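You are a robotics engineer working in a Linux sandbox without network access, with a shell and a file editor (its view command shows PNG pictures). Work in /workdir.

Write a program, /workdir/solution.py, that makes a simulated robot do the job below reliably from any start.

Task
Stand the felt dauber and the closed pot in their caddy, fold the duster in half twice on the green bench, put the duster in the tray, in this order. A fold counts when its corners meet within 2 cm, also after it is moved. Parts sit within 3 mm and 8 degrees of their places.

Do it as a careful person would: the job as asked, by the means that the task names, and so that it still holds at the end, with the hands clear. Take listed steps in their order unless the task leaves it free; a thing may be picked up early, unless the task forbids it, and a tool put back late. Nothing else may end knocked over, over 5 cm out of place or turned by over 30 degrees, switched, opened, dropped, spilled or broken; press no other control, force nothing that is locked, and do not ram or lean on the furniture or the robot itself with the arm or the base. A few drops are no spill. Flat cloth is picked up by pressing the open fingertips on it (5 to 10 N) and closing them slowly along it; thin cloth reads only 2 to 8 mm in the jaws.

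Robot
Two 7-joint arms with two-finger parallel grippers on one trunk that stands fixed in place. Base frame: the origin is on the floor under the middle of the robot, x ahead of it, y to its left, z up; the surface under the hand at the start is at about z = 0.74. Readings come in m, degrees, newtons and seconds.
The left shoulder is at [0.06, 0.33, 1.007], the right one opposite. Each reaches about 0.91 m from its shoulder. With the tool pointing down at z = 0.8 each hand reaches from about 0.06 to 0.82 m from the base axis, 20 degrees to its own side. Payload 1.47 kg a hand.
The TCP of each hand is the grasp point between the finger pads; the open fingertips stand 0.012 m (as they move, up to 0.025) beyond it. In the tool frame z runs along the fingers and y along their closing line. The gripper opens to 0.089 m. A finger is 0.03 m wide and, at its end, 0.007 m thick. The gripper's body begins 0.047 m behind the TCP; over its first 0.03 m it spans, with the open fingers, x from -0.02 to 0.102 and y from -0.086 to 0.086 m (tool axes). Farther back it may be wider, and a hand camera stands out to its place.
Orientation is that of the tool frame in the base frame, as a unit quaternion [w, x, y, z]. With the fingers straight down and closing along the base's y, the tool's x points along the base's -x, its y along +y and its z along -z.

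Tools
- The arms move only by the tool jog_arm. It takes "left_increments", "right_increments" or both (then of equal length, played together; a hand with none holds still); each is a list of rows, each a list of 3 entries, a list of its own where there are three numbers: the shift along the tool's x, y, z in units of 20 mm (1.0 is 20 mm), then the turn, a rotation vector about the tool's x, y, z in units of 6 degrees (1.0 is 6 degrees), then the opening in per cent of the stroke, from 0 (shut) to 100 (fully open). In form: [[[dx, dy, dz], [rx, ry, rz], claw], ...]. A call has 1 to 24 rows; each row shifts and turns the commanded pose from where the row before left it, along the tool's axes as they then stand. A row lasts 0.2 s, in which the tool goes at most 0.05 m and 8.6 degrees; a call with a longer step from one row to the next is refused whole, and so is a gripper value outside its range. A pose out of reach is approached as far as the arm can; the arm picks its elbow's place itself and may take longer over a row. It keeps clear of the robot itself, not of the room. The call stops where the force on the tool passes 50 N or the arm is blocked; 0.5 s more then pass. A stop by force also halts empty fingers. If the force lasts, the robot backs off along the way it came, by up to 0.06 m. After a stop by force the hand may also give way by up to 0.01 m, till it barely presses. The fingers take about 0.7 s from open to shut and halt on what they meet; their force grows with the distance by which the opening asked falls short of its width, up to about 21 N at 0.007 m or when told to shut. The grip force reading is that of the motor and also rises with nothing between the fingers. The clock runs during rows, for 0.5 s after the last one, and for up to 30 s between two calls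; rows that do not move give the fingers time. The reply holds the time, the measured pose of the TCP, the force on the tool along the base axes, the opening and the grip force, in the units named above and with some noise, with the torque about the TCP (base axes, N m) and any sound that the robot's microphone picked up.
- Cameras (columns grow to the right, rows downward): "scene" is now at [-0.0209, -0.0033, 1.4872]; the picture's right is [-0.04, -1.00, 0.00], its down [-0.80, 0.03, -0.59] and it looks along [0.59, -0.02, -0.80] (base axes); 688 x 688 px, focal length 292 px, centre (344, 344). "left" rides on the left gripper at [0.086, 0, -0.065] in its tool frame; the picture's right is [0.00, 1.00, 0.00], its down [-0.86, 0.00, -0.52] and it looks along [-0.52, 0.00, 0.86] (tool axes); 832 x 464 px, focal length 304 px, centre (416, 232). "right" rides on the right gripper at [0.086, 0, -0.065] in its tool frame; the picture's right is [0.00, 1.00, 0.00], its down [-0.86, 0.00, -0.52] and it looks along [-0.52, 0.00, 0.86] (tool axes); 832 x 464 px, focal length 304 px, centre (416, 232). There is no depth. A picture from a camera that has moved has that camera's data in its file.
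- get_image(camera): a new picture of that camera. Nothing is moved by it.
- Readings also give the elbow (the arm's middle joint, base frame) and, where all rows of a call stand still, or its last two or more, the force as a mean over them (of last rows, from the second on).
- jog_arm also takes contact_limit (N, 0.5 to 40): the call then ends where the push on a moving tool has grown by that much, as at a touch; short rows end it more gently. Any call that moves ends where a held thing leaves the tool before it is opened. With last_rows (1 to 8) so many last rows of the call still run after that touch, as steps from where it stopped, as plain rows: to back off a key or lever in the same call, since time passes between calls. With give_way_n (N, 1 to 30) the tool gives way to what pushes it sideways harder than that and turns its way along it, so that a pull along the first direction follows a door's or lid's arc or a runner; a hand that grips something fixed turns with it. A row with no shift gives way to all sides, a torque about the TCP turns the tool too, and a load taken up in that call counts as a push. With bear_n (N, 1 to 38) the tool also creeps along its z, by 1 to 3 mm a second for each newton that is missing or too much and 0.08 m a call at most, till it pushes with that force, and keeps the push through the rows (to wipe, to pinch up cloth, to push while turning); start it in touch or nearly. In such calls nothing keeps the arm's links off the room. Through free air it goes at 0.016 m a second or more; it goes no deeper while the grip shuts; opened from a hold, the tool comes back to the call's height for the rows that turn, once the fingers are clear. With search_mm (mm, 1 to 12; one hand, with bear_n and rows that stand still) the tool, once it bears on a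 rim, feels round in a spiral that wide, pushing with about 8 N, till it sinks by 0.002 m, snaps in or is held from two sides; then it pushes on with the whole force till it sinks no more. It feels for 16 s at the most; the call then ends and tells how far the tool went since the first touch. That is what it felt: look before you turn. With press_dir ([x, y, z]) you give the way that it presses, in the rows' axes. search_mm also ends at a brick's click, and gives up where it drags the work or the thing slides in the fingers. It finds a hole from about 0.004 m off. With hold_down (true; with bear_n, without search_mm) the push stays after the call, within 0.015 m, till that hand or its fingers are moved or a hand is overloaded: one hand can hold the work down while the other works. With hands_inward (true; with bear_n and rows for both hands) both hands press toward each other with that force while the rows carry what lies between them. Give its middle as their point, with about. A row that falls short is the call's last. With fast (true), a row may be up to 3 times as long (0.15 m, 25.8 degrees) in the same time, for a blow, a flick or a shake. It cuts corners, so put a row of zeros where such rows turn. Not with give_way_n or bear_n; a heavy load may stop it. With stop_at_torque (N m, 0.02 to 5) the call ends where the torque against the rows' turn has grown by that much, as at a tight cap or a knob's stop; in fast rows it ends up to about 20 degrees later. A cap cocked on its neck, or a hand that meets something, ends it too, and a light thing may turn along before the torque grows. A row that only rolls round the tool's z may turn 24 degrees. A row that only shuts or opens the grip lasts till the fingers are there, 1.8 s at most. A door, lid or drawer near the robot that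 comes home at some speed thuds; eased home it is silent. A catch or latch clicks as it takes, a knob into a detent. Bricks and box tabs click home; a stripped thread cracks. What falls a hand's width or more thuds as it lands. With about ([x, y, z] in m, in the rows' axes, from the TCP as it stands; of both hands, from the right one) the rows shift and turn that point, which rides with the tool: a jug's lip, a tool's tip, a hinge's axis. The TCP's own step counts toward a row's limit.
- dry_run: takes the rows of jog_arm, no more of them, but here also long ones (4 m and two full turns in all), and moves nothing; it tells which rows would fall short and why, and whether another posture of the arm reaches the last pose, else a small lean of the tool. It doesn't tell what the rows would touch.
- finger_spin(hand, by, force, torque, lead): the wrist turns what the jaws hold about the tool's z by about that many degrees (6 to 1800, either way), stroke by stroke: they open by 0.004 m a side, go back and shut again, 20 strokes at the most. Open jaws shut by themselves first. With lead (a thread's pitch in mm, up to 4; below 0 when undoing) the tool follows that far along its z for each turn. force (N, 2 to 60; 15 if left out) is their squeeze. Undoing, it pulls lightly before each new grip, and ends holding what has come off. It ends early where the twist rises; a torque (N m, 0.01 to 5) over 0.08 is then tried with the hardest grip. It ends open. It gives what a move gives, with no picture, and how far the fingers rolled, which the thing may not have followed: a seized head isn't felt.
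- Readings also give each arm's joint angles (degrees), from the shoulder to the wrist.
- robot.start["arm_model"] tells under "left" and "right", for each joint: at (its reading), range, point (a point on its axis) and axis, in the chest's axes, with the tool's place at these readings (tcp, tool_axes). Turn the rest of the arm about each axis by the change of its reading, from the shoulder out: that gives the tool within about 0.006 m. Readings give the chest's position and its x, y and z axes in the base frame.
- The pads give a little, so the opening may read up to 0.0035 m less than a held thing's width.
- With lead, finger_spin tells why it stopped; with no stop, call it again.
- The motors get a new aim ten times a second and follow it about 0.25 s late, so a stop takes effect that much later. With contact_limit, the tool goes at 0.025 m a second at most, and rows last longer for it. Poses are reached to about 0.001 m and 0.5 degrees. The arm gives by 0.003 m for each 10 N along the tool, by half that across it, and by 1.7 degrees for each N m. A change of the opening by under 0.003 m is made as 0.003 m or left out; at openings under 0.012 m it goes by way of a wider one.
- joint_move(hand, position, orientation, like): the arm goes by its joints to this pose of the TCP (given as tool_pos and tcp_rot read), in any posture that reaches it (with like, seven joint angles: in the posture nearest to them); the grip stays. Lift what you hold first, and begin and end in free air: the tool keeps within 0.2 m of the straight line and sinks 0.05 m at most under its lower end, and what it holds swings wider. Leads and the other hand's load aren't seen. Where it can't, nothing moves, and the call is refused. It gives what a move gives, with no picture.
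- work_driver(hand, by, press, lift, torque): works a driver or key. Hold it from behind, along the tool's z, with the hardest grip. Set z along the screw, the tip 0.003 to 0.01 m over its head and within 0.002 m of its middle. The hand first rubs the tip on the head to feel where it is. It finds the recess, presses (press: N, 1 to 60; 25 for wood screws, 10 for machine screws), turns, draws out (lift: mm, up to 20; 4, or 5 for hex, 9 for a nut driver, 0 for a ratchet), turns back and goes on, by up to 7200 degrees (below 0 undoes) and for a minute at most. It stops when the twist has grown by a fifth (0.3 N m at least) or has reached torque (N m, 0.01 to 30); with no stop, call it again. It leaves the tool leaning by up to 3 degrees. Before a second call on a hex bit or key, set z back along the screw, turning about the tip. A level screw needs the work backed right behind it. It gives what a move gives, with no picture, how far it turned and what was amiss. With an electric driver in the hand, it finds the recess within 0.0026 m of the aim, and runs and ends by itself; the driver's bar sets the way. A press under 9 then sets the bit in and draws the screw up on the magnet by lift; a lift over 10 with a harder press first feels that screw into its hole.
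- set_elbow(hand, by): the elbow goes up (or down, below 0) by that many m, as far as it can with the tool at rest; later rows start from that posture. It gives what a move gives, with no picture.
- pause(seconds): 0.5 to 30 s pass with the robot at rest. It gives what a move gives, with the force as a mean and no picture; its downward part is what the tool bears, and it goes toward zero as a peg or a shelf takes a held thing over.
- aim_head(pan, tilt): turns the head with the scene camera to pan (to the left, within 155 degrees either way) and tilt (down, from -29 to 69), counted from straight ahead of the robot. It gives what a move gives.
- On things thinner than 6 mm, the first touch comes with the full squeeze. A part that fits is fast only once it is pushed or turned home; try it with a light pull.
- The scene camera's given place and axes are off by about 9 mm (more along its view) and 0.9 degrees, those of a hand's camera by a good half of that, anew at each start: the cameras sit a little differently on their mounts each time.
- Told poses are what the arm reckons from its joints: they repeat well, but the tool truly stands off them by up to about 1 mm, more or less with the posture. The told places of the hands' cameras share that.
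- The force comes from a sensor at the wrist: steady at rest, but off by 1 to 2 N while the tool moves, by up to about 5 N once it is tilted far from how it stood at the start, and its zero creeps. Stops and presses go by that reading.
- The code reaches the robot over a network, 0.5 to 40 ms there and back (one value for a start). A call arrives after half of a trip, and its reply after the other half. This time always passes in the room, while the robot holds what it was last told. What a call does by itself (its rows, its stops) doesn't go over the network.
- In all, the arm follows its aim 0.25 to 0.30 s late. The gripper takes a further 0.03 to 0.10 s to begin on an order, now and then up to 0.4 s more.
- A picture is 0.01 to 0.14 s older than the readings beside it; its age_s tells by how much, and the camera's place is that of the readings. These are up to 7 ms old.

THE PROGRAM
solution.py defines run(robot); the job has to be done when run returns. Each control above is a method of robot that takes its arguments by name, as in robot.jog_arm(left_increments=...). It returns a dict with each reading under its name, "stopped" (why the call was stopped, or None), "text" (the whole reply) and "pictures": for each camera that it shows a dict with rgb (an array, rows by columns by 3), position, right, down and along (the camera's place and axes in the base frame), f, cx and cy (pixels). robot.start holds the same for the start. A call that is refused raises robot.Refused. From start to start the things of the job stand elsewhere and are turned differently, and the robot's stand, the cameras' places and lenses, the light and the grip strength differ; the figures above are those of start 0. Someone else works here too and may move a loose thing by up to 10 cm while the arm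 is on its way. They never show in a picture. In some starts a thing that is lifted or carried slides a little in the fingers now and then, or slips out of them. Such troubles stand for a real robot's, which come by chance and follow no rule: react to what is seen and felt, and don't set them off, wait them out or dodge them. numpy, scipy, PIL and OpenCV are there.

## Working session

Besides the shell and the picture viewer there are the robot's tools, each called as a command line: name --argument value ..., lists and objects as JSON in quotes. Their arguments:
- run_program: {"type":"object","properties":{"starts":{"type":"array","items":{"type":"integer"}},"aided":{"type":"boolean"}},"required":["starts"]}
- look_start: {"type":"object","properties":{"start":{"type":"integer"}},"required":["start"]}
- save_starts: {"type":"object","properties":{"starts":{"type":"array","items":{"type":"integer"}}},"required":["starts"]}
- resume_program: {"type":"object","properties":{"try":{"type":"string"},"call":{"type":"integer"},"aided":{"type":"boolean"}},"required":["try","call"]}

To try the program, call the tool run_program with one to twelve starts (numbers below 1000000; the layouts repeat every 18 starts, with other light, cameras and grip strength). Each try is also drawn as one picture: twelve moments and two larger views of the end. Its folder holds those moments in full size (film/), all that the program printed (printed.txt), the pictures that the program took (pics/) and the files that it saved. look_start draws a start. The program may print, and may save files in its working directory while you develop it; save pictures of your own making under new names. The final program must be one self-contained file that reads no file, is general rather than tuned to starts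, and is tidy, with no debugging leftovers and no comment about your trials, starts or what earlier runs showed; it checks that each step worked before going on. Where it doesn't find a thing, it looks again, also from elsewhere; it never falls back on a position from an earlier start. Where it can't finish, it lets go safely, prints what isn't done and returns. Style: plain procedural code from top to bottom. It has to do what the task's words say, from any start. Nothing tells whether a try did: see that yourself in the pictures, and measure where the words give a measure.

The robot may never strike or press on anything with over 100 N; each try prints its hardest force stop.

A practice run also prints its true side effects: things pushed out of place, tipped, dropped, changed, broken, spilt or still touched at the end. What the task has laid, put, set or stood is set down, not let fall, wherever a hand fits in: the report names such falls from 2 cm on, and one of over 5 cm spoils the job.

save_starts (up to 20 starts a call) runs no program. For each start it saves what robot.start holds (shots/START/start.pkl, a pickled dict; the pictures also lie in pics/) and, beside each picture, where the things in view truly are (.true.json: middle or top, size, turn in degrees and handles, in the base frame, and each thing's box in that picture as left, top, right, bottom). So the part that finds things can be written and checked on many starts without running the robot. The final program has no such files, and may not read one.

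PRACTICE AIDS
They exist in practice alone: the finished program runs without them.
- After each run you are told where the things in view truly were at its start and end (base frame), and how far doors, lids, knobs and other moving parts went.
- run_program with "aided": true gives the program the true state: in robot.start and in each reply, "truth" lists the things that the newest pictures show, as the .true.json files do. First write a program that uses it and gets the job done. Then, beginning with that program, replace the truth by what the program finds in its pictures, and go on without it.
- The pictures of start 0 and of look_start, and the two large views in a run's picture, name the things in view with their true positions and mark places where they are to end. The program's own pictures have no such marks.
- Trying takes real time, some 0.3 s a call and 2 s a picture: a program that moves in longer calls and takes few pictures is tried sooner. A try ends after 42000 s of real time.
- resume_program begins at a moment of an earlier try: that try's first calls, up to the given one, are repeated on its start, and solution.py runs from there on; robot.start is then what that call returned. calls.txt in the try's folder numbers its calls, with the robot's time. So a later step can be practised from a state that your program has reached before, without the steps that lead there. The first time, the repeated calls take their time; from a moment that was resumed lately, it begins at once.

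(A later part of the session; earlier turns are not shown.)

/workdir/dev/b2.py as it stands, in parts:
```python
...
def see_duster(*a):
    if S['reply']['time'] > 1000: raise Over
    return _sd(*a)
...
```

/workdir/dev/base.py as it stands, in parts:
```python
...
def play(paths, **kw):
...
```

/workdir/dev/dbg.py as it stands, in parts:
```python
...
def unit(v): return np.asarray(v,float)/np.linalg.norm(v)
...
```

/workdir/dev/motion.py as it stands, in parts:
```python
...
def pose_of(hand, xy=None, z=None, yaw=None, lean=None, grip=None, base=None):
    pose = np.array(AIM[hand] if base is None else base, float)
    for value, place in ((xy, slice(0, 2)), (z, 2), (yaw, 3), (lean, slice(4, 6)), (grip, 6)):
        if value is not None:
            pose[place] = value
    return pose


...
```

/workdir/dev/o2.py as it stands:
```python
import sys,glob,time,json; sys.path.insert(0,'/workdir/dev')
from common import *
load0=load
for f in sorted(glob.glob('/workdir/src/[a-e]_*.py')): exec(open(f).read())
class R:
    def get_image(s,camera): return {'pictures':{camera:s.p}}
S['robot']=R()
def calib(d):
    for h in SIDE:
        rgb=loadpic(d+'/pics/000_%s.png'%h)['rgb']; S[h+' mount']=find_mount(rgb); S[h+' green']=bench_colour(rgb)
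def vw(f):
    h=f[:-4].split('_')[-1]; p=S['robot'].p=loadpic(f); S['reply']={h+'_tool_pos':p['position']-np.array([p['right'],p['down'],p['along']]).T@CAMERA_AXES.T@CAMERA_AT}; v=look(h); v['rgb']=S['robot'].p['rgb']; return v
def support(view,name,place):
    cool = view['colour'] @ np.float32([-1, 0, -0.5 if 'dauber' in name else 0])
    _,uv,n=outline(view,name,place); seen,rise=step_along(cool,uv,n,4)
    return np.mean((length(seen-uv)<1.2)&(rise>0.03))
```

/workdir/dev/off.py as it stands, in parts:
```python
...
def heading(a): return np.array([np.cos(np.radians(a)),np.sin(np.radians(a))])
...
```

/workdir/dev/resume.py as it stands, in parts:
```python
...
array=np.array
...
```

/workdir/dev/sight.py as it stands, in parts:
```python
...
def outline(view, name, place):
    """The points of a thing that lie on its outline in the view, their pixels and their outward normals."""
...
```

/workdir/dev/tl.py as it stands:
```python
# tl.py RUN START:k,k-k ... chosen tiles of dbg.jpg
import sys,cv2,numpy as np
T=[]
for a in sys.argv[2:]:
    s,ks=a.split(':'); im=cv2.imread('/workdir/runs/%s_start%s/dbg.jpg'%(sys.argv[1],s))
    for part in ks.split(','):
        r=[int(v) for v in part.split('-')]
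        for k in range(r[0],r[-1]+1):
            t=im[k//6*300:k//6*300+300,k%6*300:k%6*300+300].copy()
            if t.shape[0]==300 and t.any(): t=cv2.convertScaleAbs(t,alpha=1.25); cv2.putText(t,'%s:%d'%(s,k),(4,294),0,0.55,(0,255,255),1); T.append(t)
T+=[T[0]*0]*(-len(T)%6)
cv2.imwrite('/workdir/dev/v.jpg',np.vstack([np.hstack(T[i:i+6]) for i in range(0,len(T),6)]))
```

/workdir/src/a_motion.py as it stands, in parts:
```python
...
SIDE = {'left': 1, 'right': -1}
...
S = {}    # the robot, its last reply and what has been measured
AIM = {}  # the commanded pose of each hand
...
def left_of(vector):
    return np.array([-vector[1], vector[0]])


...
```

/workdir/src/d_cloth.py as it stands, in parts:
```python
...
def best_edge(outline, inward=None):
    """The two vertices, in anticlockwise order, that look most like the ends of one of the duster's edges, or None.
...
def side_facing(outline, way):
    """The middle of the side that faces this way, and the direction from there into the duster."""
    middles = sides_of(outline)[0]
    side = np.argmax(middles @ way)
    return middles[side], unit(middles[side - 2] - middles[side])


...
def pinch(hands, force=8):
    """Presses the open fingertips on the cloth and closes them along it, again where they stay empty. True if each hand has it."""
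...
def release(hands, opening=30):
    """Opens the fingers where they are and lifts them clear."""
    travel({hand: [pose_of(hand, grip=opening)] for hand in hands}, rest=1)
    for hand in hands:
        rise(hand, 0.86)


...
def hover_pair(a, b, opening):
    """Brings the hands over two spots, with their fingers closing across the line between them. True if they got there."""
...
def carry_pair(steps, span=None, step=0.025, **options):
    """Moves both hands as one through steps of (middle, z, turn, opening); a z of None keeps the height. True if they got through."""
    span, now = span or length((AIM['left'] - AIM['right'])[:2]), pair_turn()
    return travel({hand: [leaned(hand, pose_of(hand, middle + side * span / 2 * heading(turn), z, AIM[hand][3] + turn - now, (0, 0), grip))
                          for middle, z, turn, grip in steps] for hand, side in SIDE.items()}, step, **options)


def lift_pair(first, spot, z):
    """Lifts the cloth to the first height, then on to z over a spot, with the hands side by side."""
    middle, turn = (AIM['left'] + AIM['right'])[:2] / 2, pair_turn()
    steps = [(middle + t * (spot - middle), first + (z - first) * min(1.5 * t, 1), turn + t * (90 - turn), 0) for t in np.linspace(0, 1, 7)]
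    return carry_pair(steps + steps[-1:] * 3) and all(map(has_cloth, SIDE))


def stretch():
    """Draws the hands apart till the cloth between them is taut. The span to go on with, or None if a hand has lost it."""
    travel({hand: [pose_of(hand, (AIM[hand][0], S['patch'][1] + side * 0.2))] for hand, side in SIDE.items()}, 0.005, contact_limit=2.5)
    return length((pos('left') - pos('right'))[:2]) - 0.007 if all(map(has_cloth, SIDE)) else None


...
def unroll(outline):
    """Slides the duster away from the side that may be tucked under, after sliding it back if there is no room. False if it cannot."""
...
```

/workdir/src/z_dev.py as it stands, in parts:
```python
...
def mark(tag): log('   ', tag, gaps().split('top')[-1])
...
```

View /workdir/dev/v.jpg

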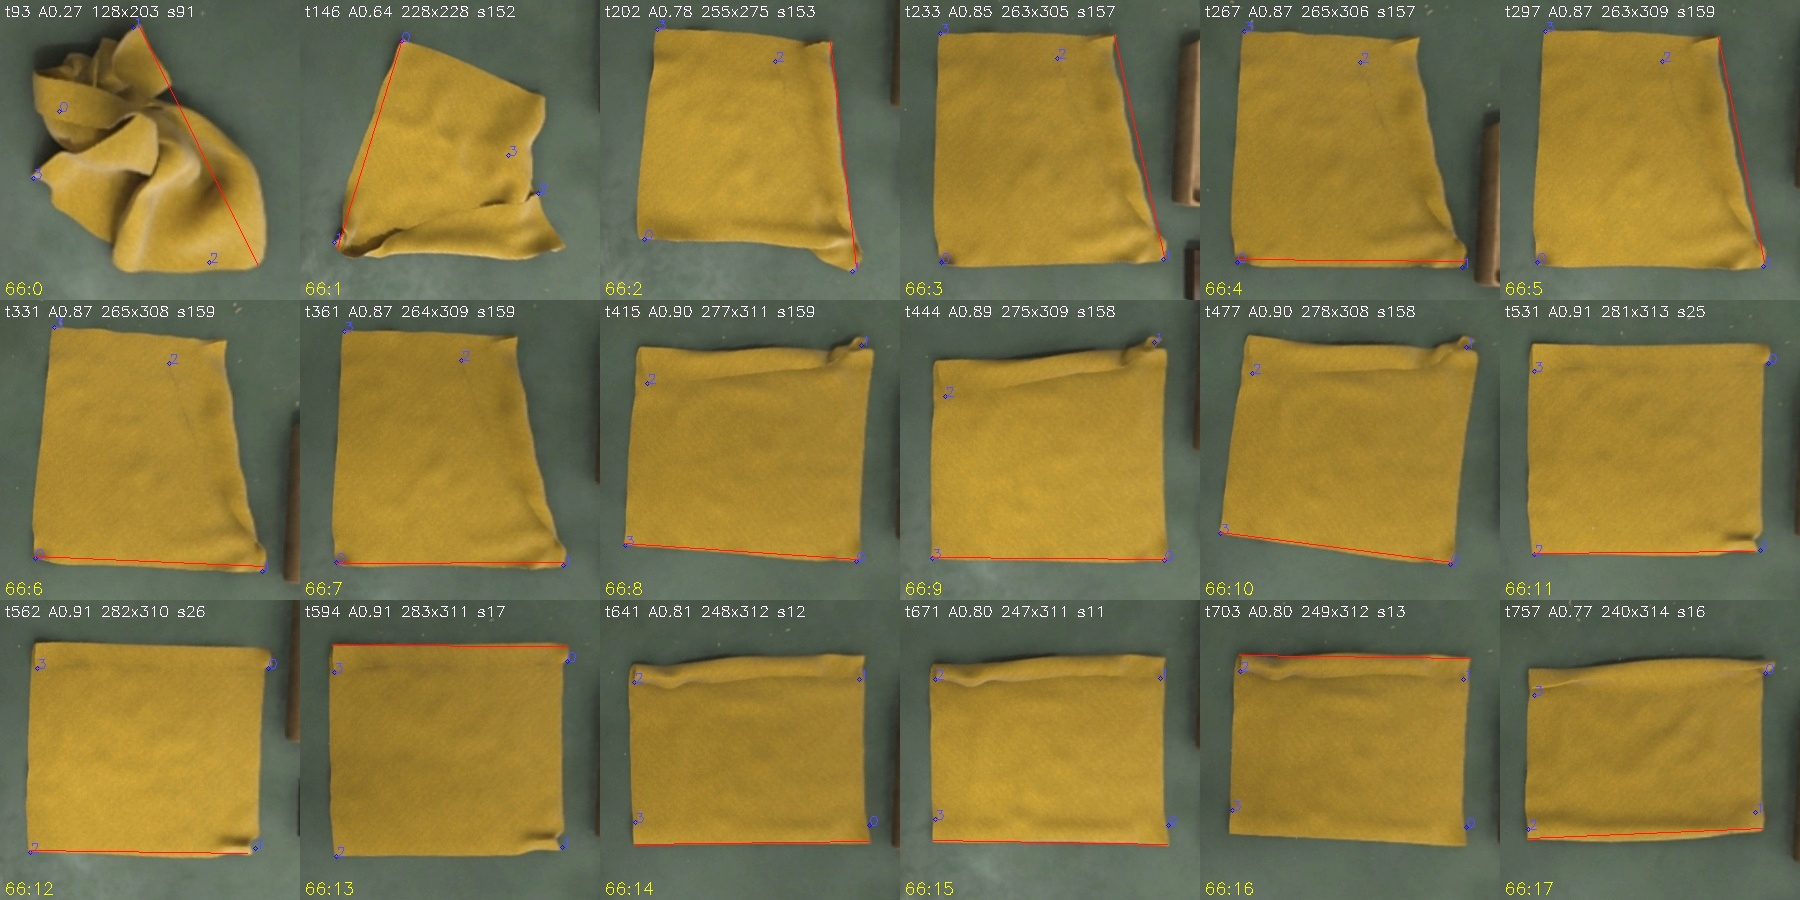

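```bash
cd /workdir; python3 dev/tl.py 071 63:1,2,5,6,9,13,14,17,22 65:1,2,5,8,11,12,13,17,21 59:3,4,8,9,10,13; cat dev/sn.py | head -40; cat dev/xs.py
```

```text
import sys,glob,cv2,numpy as np
d=glob.glob('/workdir/runs/%s_*'%sys.argv[1])[0]
ims=[cv2.imread(d+'/'+n) for n in ('snap.jpg','dbg.jpg')]; ims=[cv2.resize(i,(1500,i.shape[0]*1500//i.shape[1])) for i in ims if i is not None]
cv2.imwrite('/workdir/dev/v.jpg',np.vstack(ims))
SN=[]
def snap(hand,tag):
    p=S['robot'].get_image(camera=hand)['pictures'][hand]['rgb']
    im=cv2.convertScaleAbs(cv2.resize(np.ascontiguousarray(p[224:444,266:566,::-1]),(375,275)),alpha=1.4); cv2.putText(im,tag+' w%.1f'%(1000*width(hand)),(4,16),0,0.55,(255,255,255),1); SN.append(im)
    r=SN+[im*0]*(-len(SN)%4); cv2.imwrite('snap.jpg',np.vstack([np.hstack(r[k:k+4]) for k in range(0,len(r),4)]))
    log('  ',tag,'z%.1f'%(pos(hand)[2]*1000-765),'w%.1f'%(1000*width(hand)),load(hand).round(2).tolist(),gaps().split(' top')[0])
```

View /workdir/dev/v.jpg

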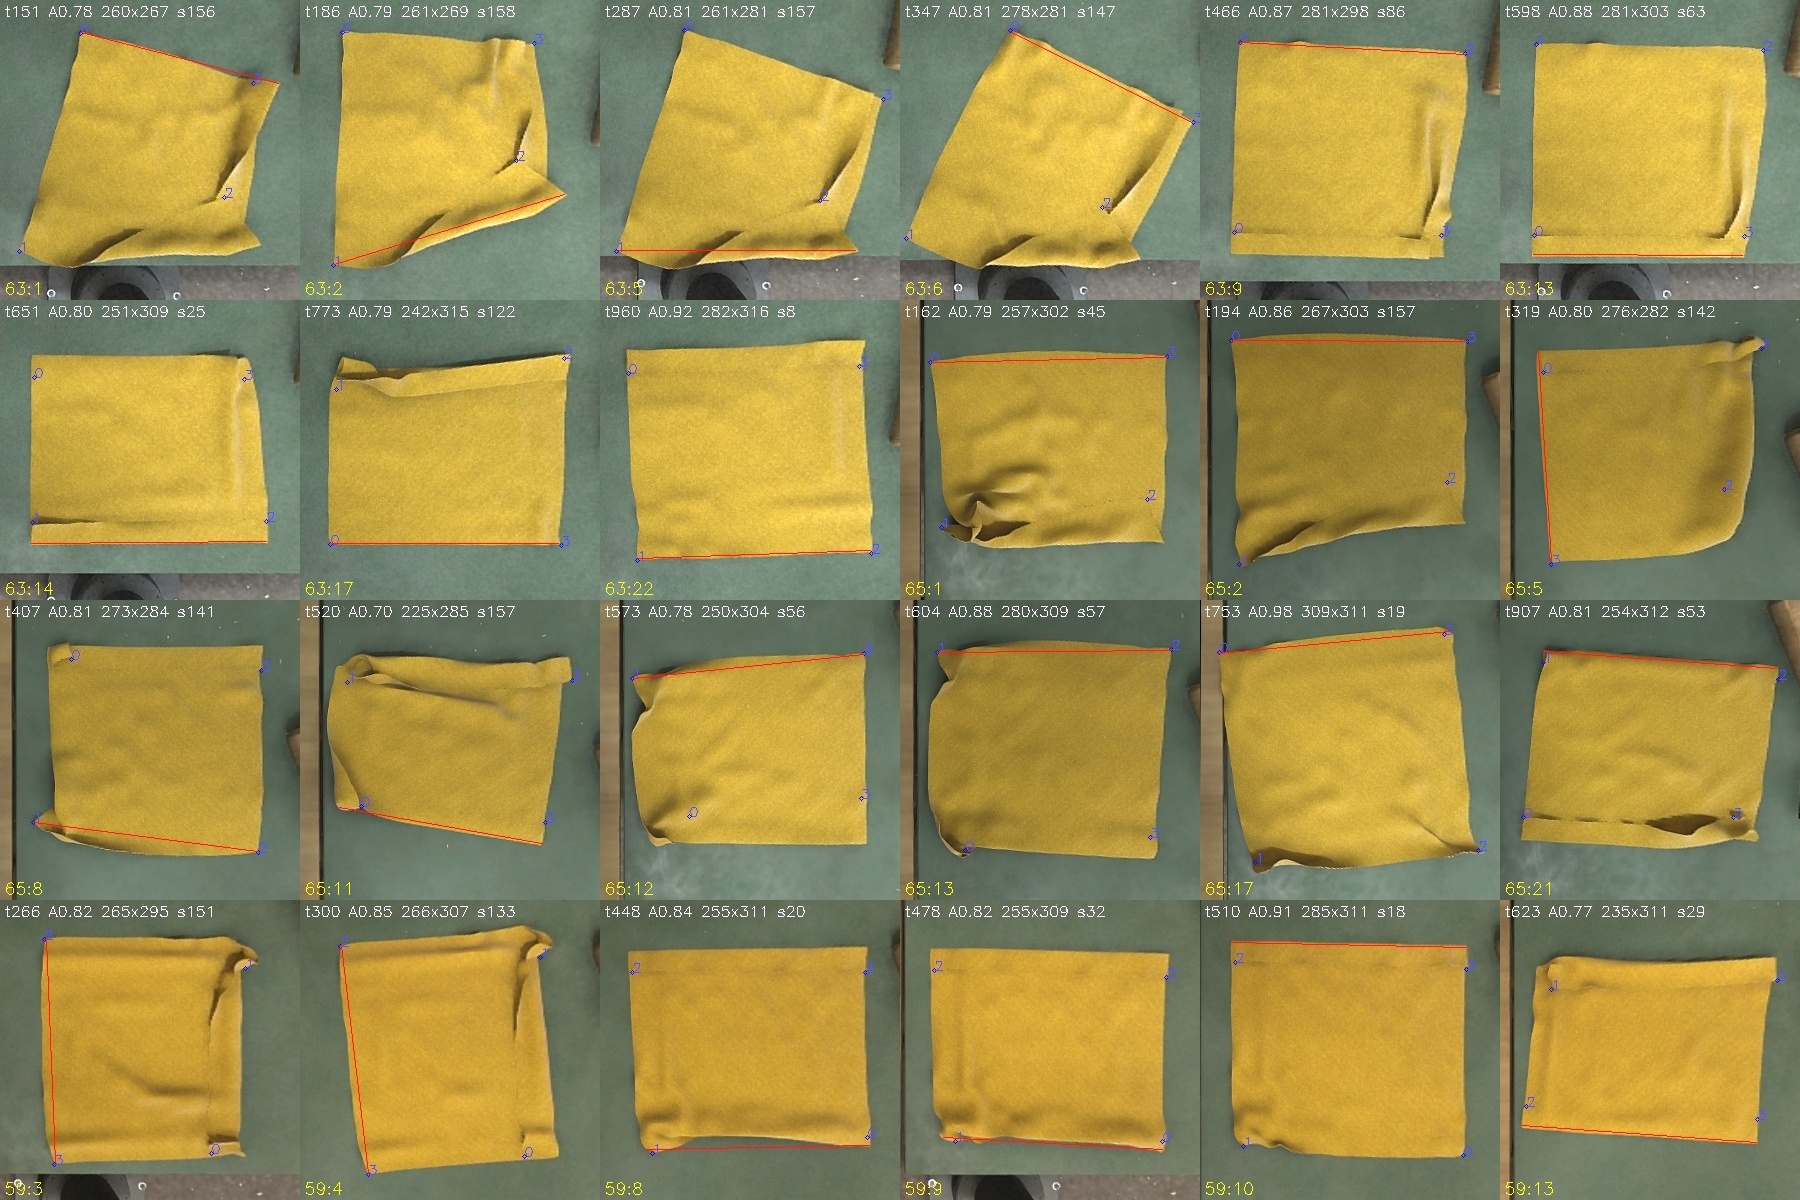

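```bash
cd /workdir; cat dev/resume.py; echo ----; cat dev/x8.py | head -40; echo ---; grep -n "^t[0-9]* T" runs/071_start66/log.txt | sed -n '9,15p'
```

```text
# resume.py RUN K EXPERIMENT : builds a solution.py that goes on from the K-th look at the duster
from o2 import *
import pickle,re,os,base64
run_,k,exp=sys.argv[1],int(sys.argv[2]),sys.argv[3]
d='/workdir/runs/'+run_; D=pickle.load(open(d+'/data.pkl','rb'))[k]
if 'S' in D: st=D['S']; aim=D['AIM']
else:
    calib(d); s0,_=load0(int(run_.split('start')[1])%18); AT.update(D['AT']); S['corner']=D['corner']; mark_out()
    st={k:v for k,v in S.items() if k!='robot'}; st.update(model=s0['arm_model'],chest=np.array(s0['chest position']),trailing=np.zeros(2))
    aim={'left':np.r_[S['patch']+[0,0.09],1.12,270,0,0,100],'right':np.array([0.42,-0.56,1.06,-150,0,0,100])}
st['in vain']=[]
def plain(v): return {k:plain(x) for k,x in v.items()} if isinstance(v,dict) else ('np',v.tolist()) if isinstance(v,np.ndarray) else v
code='''
array=np.array
def _un(v): return {k:_un(x) for k,x in v.items()} if isinstance(v,dict) else np.array(v[1]) if isinstance(v,tuple) and v[0]=='np' else v
def _run(robot):
    S.update(_un(%r)); AT.update(_un(%r)); AIM.update(_un(%r)); S['robot']=robot; S['reply']=robot.pause(seconds=0.5)
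    experiment()
'''%(plain(st),plain(D['AT']),plain(aim))
open('/workdir/solution.py','w').write(''.join(open(f).read() for f in sorted(glob.glob('/workdir/src/[a-ez]_*.py')))+code+open('/workdir/dev/'+exp).read())
compile(open('/workdir/solution.py').read(),'s','exec')
print([l[:60] for l in open(d+'/calls.txt') if 'get_image' in l and abs(float(re.findall(r'[\d.]+',l)[1])-D['time'])<1.5])
----
def experiment():
    o=fold_duster()
    lay_in_tray(o)
---
67:t415 T A0.90 277x311 s159 
70:t444 T A0.89 275x309 s158 
73:t477 T A0.90 278x308 s158 
76:t531 T A0.91 281x313 s25 
79:t562 T A0.91 282x310 s26 
82:t594 T A0.91 283x311 s17 
85:t641 T A0.81 248x312 s12 
```

```bash
cd /workdir/dev; cat > x12.py <<'E'
SN=[]
def shot(tag):
    p=S['robot'].get_image(camera='scene')['pictures']['scene']['rgb']
    im=cv2.convertScaleAbs(cv2.resize(np.ascontiguousarray(p[180:400,170:390,::-1]),(375,375)),alpha=1.3); cv2.putText(im,tag,(4,16),0,0.55,(255,255,255),1); SN.append(im)
    r=SN+[im*0]*(-len(SN)%4); cv2.imwrite('snap.jpg',np.vstack([np.hstack(r[k:k+4]) for k in range(0,len(r),4)]))
    mark(tag)
def edge_near(o, way):
    m,inw=side_facing(o,way)
    return best_edge(o,inw)
def spread2(outline,a,b,shake):
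    inward = left_of(unit(outline[b[0]] - outline[a[0]]))
    if not (hover_pair(*[outline[i] + 0.029 * halving + 0.005 * inward for i, _, halving in (a, b)], 55) and pinch(SIDE, 8)):
        return release(SIDE)
    way = heading(0 if inward[0] < -0.5 else 180)
    end = np.array([min(S['patch'][0] + 0.22, 0.75) if way[0] > 0 else max(S['corner'][0] + 0.045, 0.3), S['patch'][1]])
    top=end-0.3*way
    span = lift_pair(0.82, top, 1.09) and stretch()
    shot('hang')
    S['reply']=S['robot'].pause(seconds=2); mark('wait')
    if shake:
        carry_pair([(top,z,90,0) for z in (1.17,1.17,1.08,1.08,1.17,1.17,1.09,1.09)],span,0.1,fast=True); shot('updown')
        carry_pair([(top+s*way,1.09,90,0) for s in (0.07,0.07,-0.03,-0.03,0.07,0.07,0,0)],span,0.11,fast=True); shot('tofro')
    slope = ((-0.31, 1.05), (-0.28, 1.0), (-0.03, 0.785), (0, 0.769))
    carry_pair([(end + s * way, z, 90, 0) for s, z in slope[:2]], span); shot('low')
    carry_pair([(end + s * way, z, 90, 0) for s, z in slope[2:]], span)
    play({hand: [pose_of(hand, AIM[hand][:2] + 0.024 * part * way, grip=55 * part) for part in np.r_[0, 0, np.linspace(0, 1, 6), 1]] for hand in SIDE})
    release(SIDE, 55)
    S['hem'] = way
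def experiment():
    o=see_duster(S['patch'])
    spread2(o,*edge_near(o,heading(180)),True)
    o=see_duster(S['patch']); unroll(o); o=see_duster(S['patch'])
E
python3 resume.py 071_start66 10 x12.py; python3 resume.py 071_start66 13 x12.py;  python3 resume.py 071_start63 13 x12.py; python3 resume.py 071_start66 10 x12.py
```

```text
['267 477.4 s get_image\n']
['324 593.6 s get_image\n']
['312 597.8 s get_image\n']
['267 477.4 s get_image\n']
```

resume_program --try "runs/071_start66" --call 267 --aided true

```text
start 66: the program ran to its end; ended at 568 s after 51 calls; force stops 0; side effects: none; picture: runs/072_start66/film.png
truly, at the start (base frame, m): caddy middle [0.362, -0.191, 0.748], turned -90.0 degrees; turned pot middle [0.374, -0.062, 0.759], turned 154.0 degrees; turned lid middle [0.27, -0.208, 0.756], turned 119.0 degrees; felt dauber middle [0.294, -0.285, 0.767], turned 69.0 degrees; duster middle [0.426, 0.143, 0.76], its own corners [[0.452, 0.2, 0.741], [0.522, 0.138, 0.761], [0.326, 0.075, 0.741], [0.396, 0.222, 0.741]], 27% lying open; green bench top [0.54, -0.32, 0.74], turned 180.0 degrees; tray top [0.554, -0.215, 0.745], turned -93.0 degrees; maple pillar middle [0.312, -0.373, 0.822], turned -90.0 degrees; maple pillar middle [0.312, -0.421, 0.822], turned -90.0 degrees; maple pillar middle [0.312, -0.469, 0.822], turned -90.0 degrees; vane wheel middle [0.478, -0.43, 0.763], turned -90.0 degrees; red candle middle [0.258, -0.373, 0.78], turned -90.0 degrees; maple pillar middle [0.312, -0.517, 0.822], turned -90.0 degrees; tray middle [0.554, -0.215, 0.755], turned -93.0 degrees; pillar rack middle [0.285, -0.445, 0.752], turned -90.0 degrees; red candle middle [0.258, -0.517, 0.78], turned -90.0 degrees
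truly, at the end (base frame, m): caddy middle [0.362, -0.192, 0.748], turned -90.0 degrees; turned pot middle [0.363, -0.164, 0.763], turned 154.0 degrees; turned lid middle [0.363, -0.164, 0.79], turned 119.0 degrees; felt dauber middle [0.363, -0.235, 0.771], turned 68.0 degrees; duster middle [0.539, 0.089, 0.741], its own corners [[0.385, -0.071, 0.742], [0.68, -0.061, 0.758], [0.694, 0.239, 0.741], [0.398, 0.226, 0.741]], 97% lying open; green bench top [0.54, -0.32, 0.74], turned 180.0 degrees; tray top [0.554, -0.215, 0.745], turned -93.0 degrees; maple pillar middle [0.312, -0.517, 0.822], turned -90.0 degrees; maple pillar middle [0.312, -0.469, 0.822], turned -90.0 degrees; maple pillar middle [0.312, -0.421, 0.822], turned -90.0 degrees; pyramid base middle [0.445, -0.64, 0.755], turned -90.0 degrees; maple pillar middle [0.312, -0.373, 0.822], turned -90.0 degrees; turned tree middle [0.258, -0.596, 0.783], turned -90.0 degrees; red candle middle [0.258, -0.517, 0.78], turned -90.0 degrees; turned tree middle [0.258, -0.643, 0.783], turned -90.0 degrees; vane wheel middle [0.478, -0.43, 0.763], turned -90.0 degrees
truly, parts that move: postal carton right wall turns from 90 (shut) to 0 (open) degrees: 2 at the start, 2 to 2 on the way, 2 at the end; postal carton back wall turns from 90 (shut) to 0 (open) degrees: 178 at the start, 178 to 178 on the way, 178 at the end; postal carton back top flap turns from 90 (shut) to 0 (open) degrees: 0 at the start, 0 to 0 on the way, 0 at the end; postal carton right bottom flap turns from 90 (shut) to 0 (open) degrees: -0 at the start, -0 to -0 on the way, -0 at the end; postal carton back bottom flap turns from 90 (shut) to 0 (open) degrees: 0 at the start, 0 to 0 on the way, 0 at the end
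```

```bash
cd /workdir; cut -c1-150 runs/072*/log.txt; python3 dev/sn.py 072
```

```text
t479 T A0.90 278x308 s157 
t506   span 272 [2.0, 2.0]
t506     hang  334 (601 -71 319)(622 -53 67)(615 238 55)(595 245 303)
t509     wait  334 (601 -72 319)(620 -53 66)(615 238 55)(596 245 303)
t512     updown  340 (600 -69 323)(621 -51 71)(614 239 60)(597 243 310)
t514     tofro  340 (601 -69 324)(681 -57 83)(705 231 82)(597 243 309)
t516     low  250 (579 -69 235)(630 -55 14)(626 242 1)(577 243 219)
t537 T A0.92 280x311 s159 
t557 DRAG
t557 UNROLL True 
t568 T A1.01 312x313 s10 
```

View /workdir/dev/v.jpg

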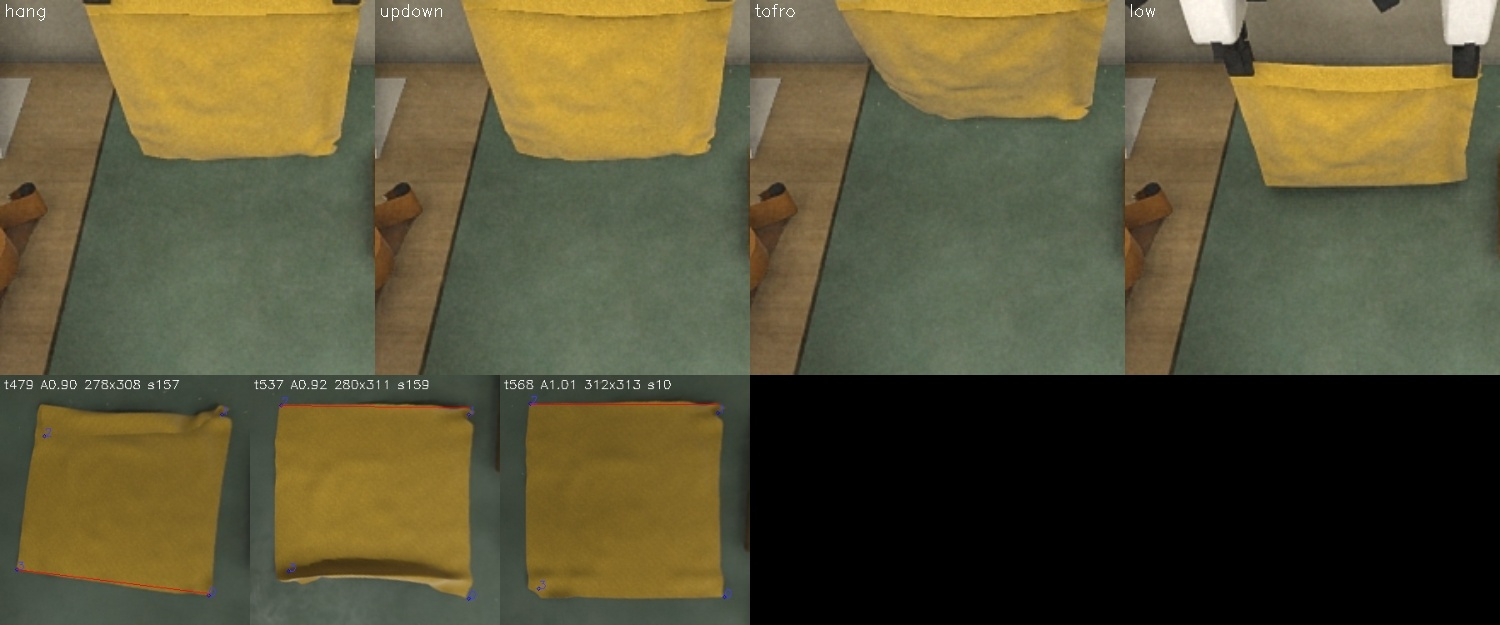

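```bash
cd /workdir; python3 dev/tl.py 071 55:6-13 60:6,8,10,12 64:8,13 65:17,20 58:3,5,6,7,8 62:21,22,24
```

```text
(no output)
```

View /workdir/dev/v.jpg

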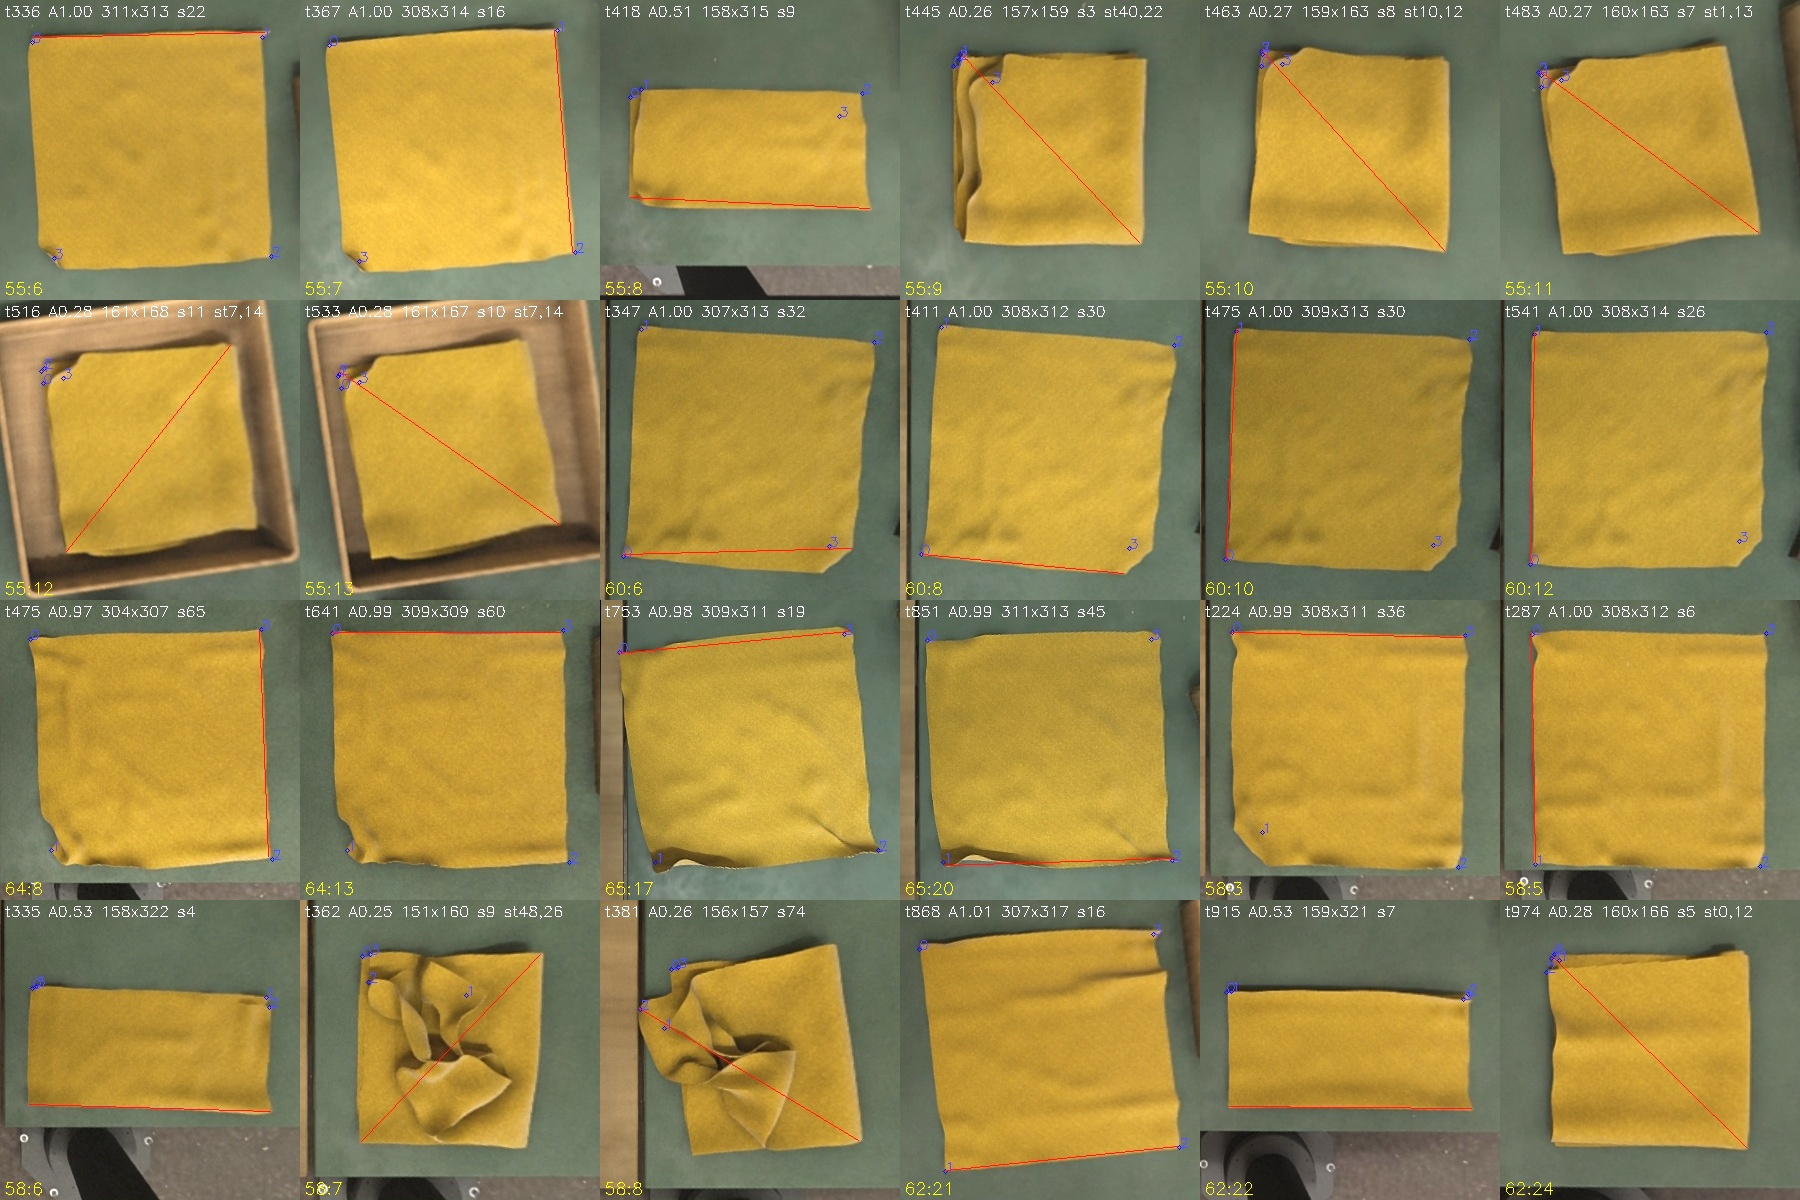

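```bash
cd /workdir; python3 dev/tl.py 071 61:7-9 62:25-26 56:7-9 57:18-20 60:13 64:14; grep -h -A3 "DRAW_IN" runs/071_start{61,62,56,57}/log.txt | grep " T " | cut -c1-170; grep -h "pinch_edge.*d50" runs/06[3-9]*/log.txt runs/070*/log.txt | cut -c1-80
```

```text
t456 T A0.26 161x162 s15 st10,26 gap 24 top 36 (622 -70 6)(601 -78 14)(623 -80 16)(622 -72 7)
t416 T A0.27 162x164 s8 st18,8 gap 19 top 29 (709 -146 10)(706 -128 6)(707 -128 7)(709 -130 15)
t849 T A0.28 163x166 s14 st20,6 gap 25 top 27 (657 -20 17)(651 -9 23)(648 -3 7)(646 0 7)
t375  pinch_edge True d50 w10.9 gap 7
t383  pinch_edge True d50 w11.8 gap 8
t374  pinch_edge True d50 w12.0 gap 14
t392  pinch_edge False d50 w2.7 gap 14
t419  pinch_edge True d50 w7.6 gap 14
```

View /workdir/dev/v.jpg

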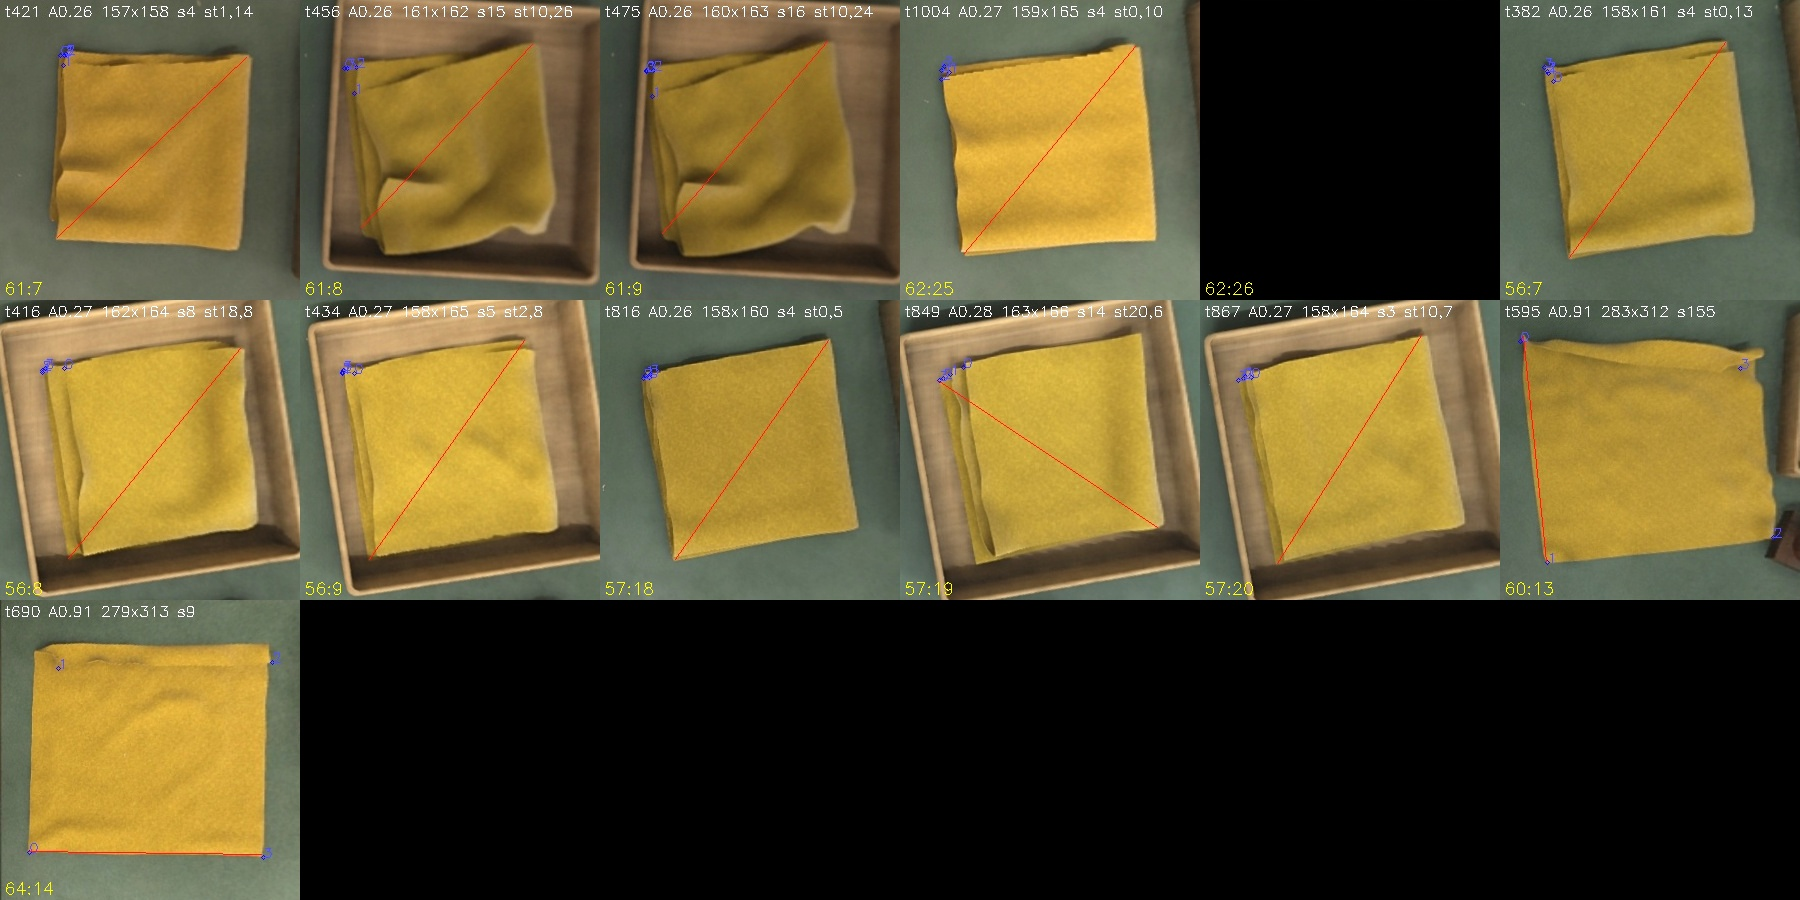

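```bash
cd /workdir; cat dev/of.py | head -30; python3 dev/of.py 071 2>&1 | cut -c1-160 | head -40; grep -h "T A0.5[0-4] 15" runs/071*/log.txt | cut -c1-170
```

```text
# of.py RUN.. : offsets of the corners of squares: (outward, toward open edge A, z), bottom to top where known
from o2 import *
import pickle
def rel(D):
    m,_=sides_of(D['outline']); C=np.array(D['truth']['own_corners']); cr=D['S'].get('crease',np.array([0,-1.]))
    e,inw=side_facing(D['outline'],cr); out=inw; ac=left_of(-inw)
    P=np.c_[(C[:,:2]-e)@out,(C[:,:2]-e)@ac,C[:,2]-0.74]*1000
    return P
for r in sys.argv[1:]:
  for f in sorted(glob.glob('/workdir/runs/%s*/data.pkl'%r)):
    DD=pickle.load(open(f,'rb')); order=None
    for k,D in enumerate(DD):
        C=np.array(D['truth']['own_corners']); o=D['outline']
        if lies_as(o,EDGE,EDGE/2,0.01):
            i=np.argsort(-C[:,1]); L=sorted(i[:2],key=lambda j:C[j,2]); R=sorted(i[2:],key=lambda j:-C[j,2]); order=L+R; n=0
        elif order and lies_as(o,0.165,0.16,0.022):
            P=rel(D)[order]; g=max(length(a-b) for a in P for b in P); n+=1
            if n<9: print(f.split('/')[3].replace('start',''),k,'g%2.0f'%g,' '.join('(%3.0f %3.0f %2.0f)'%tuple(p) for p in P),'%.0fx%.0f'%tuple(1000*np.sort(length(sides_of(o)[0][:2]-sides_of(o)[0][2:]))))
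071_55 9 g43 (158  69  1) (152  79 12) (125  56 25) (153  75 16) 157x159
071_55 10 g31 (161  64  1) (160  74  5) (144  67 27) (161  77  7) 159x163
071_55 11 g32 (162  64  1) (161  74  6) (144  68 27) (162  77  7) 160x163
071_55 12 g30 (162  64  6) (162  75 11) (145  66 31) (160  77 11) 161x168
071_55 13 g30 (161  65  6) (161  75 10) (145  68 31) (159  77 10) 161x167
071_56 5 g14 (152  74  1) (153  76  2) (153  78 11) (147  66 10) 155x160
071_56 6 g12 (153  74  1) (154  76  2) (155  79  9) (150  68  8) 157x160
071_56 7 g13 (154  73  1) (155  75  2) (157  78  9) (151  67  8) 158x161
071_56 8 g19 (162  74  6) (162  75  7) (159  77 15) (144  75 10) 162x164
071_56 9 g11 (158  74  6) (158  75  7) (156  77 13) (148  73 11) 158x165
071_57 16 g20 (155  74  1) (149  75  1) (148  74 20) (148  68 18) 157x159
071_57 17 g16 (157  75  1) (151  76  1) (155  77 16) (152  75 13) 158x160
071_57 18 g16 (157  73  1) (150  75  1) (154  75 16) (151  73 13) 158x160
071_57 19 g25 (160  74  7) (163  73  7) (153  76 23) (141  79 17) 163x166
071_57 20 g17 (155  75  6) (159  74  6) (152  76 21) (148  74 17) 158x164
071_58 7 g99 (149  74  1) (143  75  5) ( 62  44 38) (143  52 23) 151x160
071_61 5 g25 (157  74  1) (152  74  2) (147  72 21) (136  77 16) 157x158
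071_61 6 g12 (157  72  1) (155  72  2) (153  74 10) (156  64 10) 158x158
071_61 7 g12 (156  72  1) (153  72  2) (151  73 10) (154  64 10) 157x158
071_61 8 g24 (161  78  6) (159  77  7) (151  77 16) (155  56 14) 161x162
071_61 9 g25 (156  79  5) (156  78  7) (150  78 17) (154  57 15) 160x163
071_61 11 g25 (155  79  5) (155  78  7) (149  78 17) (153  57 15) 159x163
071_61 13 g25 (155  79  5) (155  78  7) (149  78 17) (153  56 15) 159x162
071_61 15 g25 (155  79  5) (155  78  7) (149  78 17) (153  57 15) 159x162
071_62 23 g18 (158  75  1) (166  77  3) (162  77  4) (155  77 17) 160x161
071_62 24 g17 (157  77  1) (164  79  3) (161  82  2) (169  67  7) 160x166
071_62 25 g13 (160  74  1) (167  76  3) (164  79  2) (168  68  8) 159x165
t418 T A0.51 158x315 s9 gap 23,43 top 17 (467 227 1)(477 213 17)(472 -82 1)(441 -52 1)
t313 T A0.52 157x316 s7 gap 4,13 top 16 (463 -55 1)(476 259 1)(480 259 1)(475 -50 4)
t749 T A0.52 157x315 s3 gap 6,14 top 14 (468 68 1)(476 79 5)(476 381 1)(476 375 1)
t335 T A0.53 158x322 s4 gap 7,15 top 16 (527 244 1)(515 -68 10)(501 -73 6)(529 238 5)
t344 T A0.51 157x315 s7 gap 2,11 top 16 (456 359 1)(475 49 1)(474 51 2)(456 350 7)
t915 T A0.53 159x321 s7 gap 13,18 top 16 (576 166 13)(578 159 2)(574 -157 1)(567 -150 16)
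```

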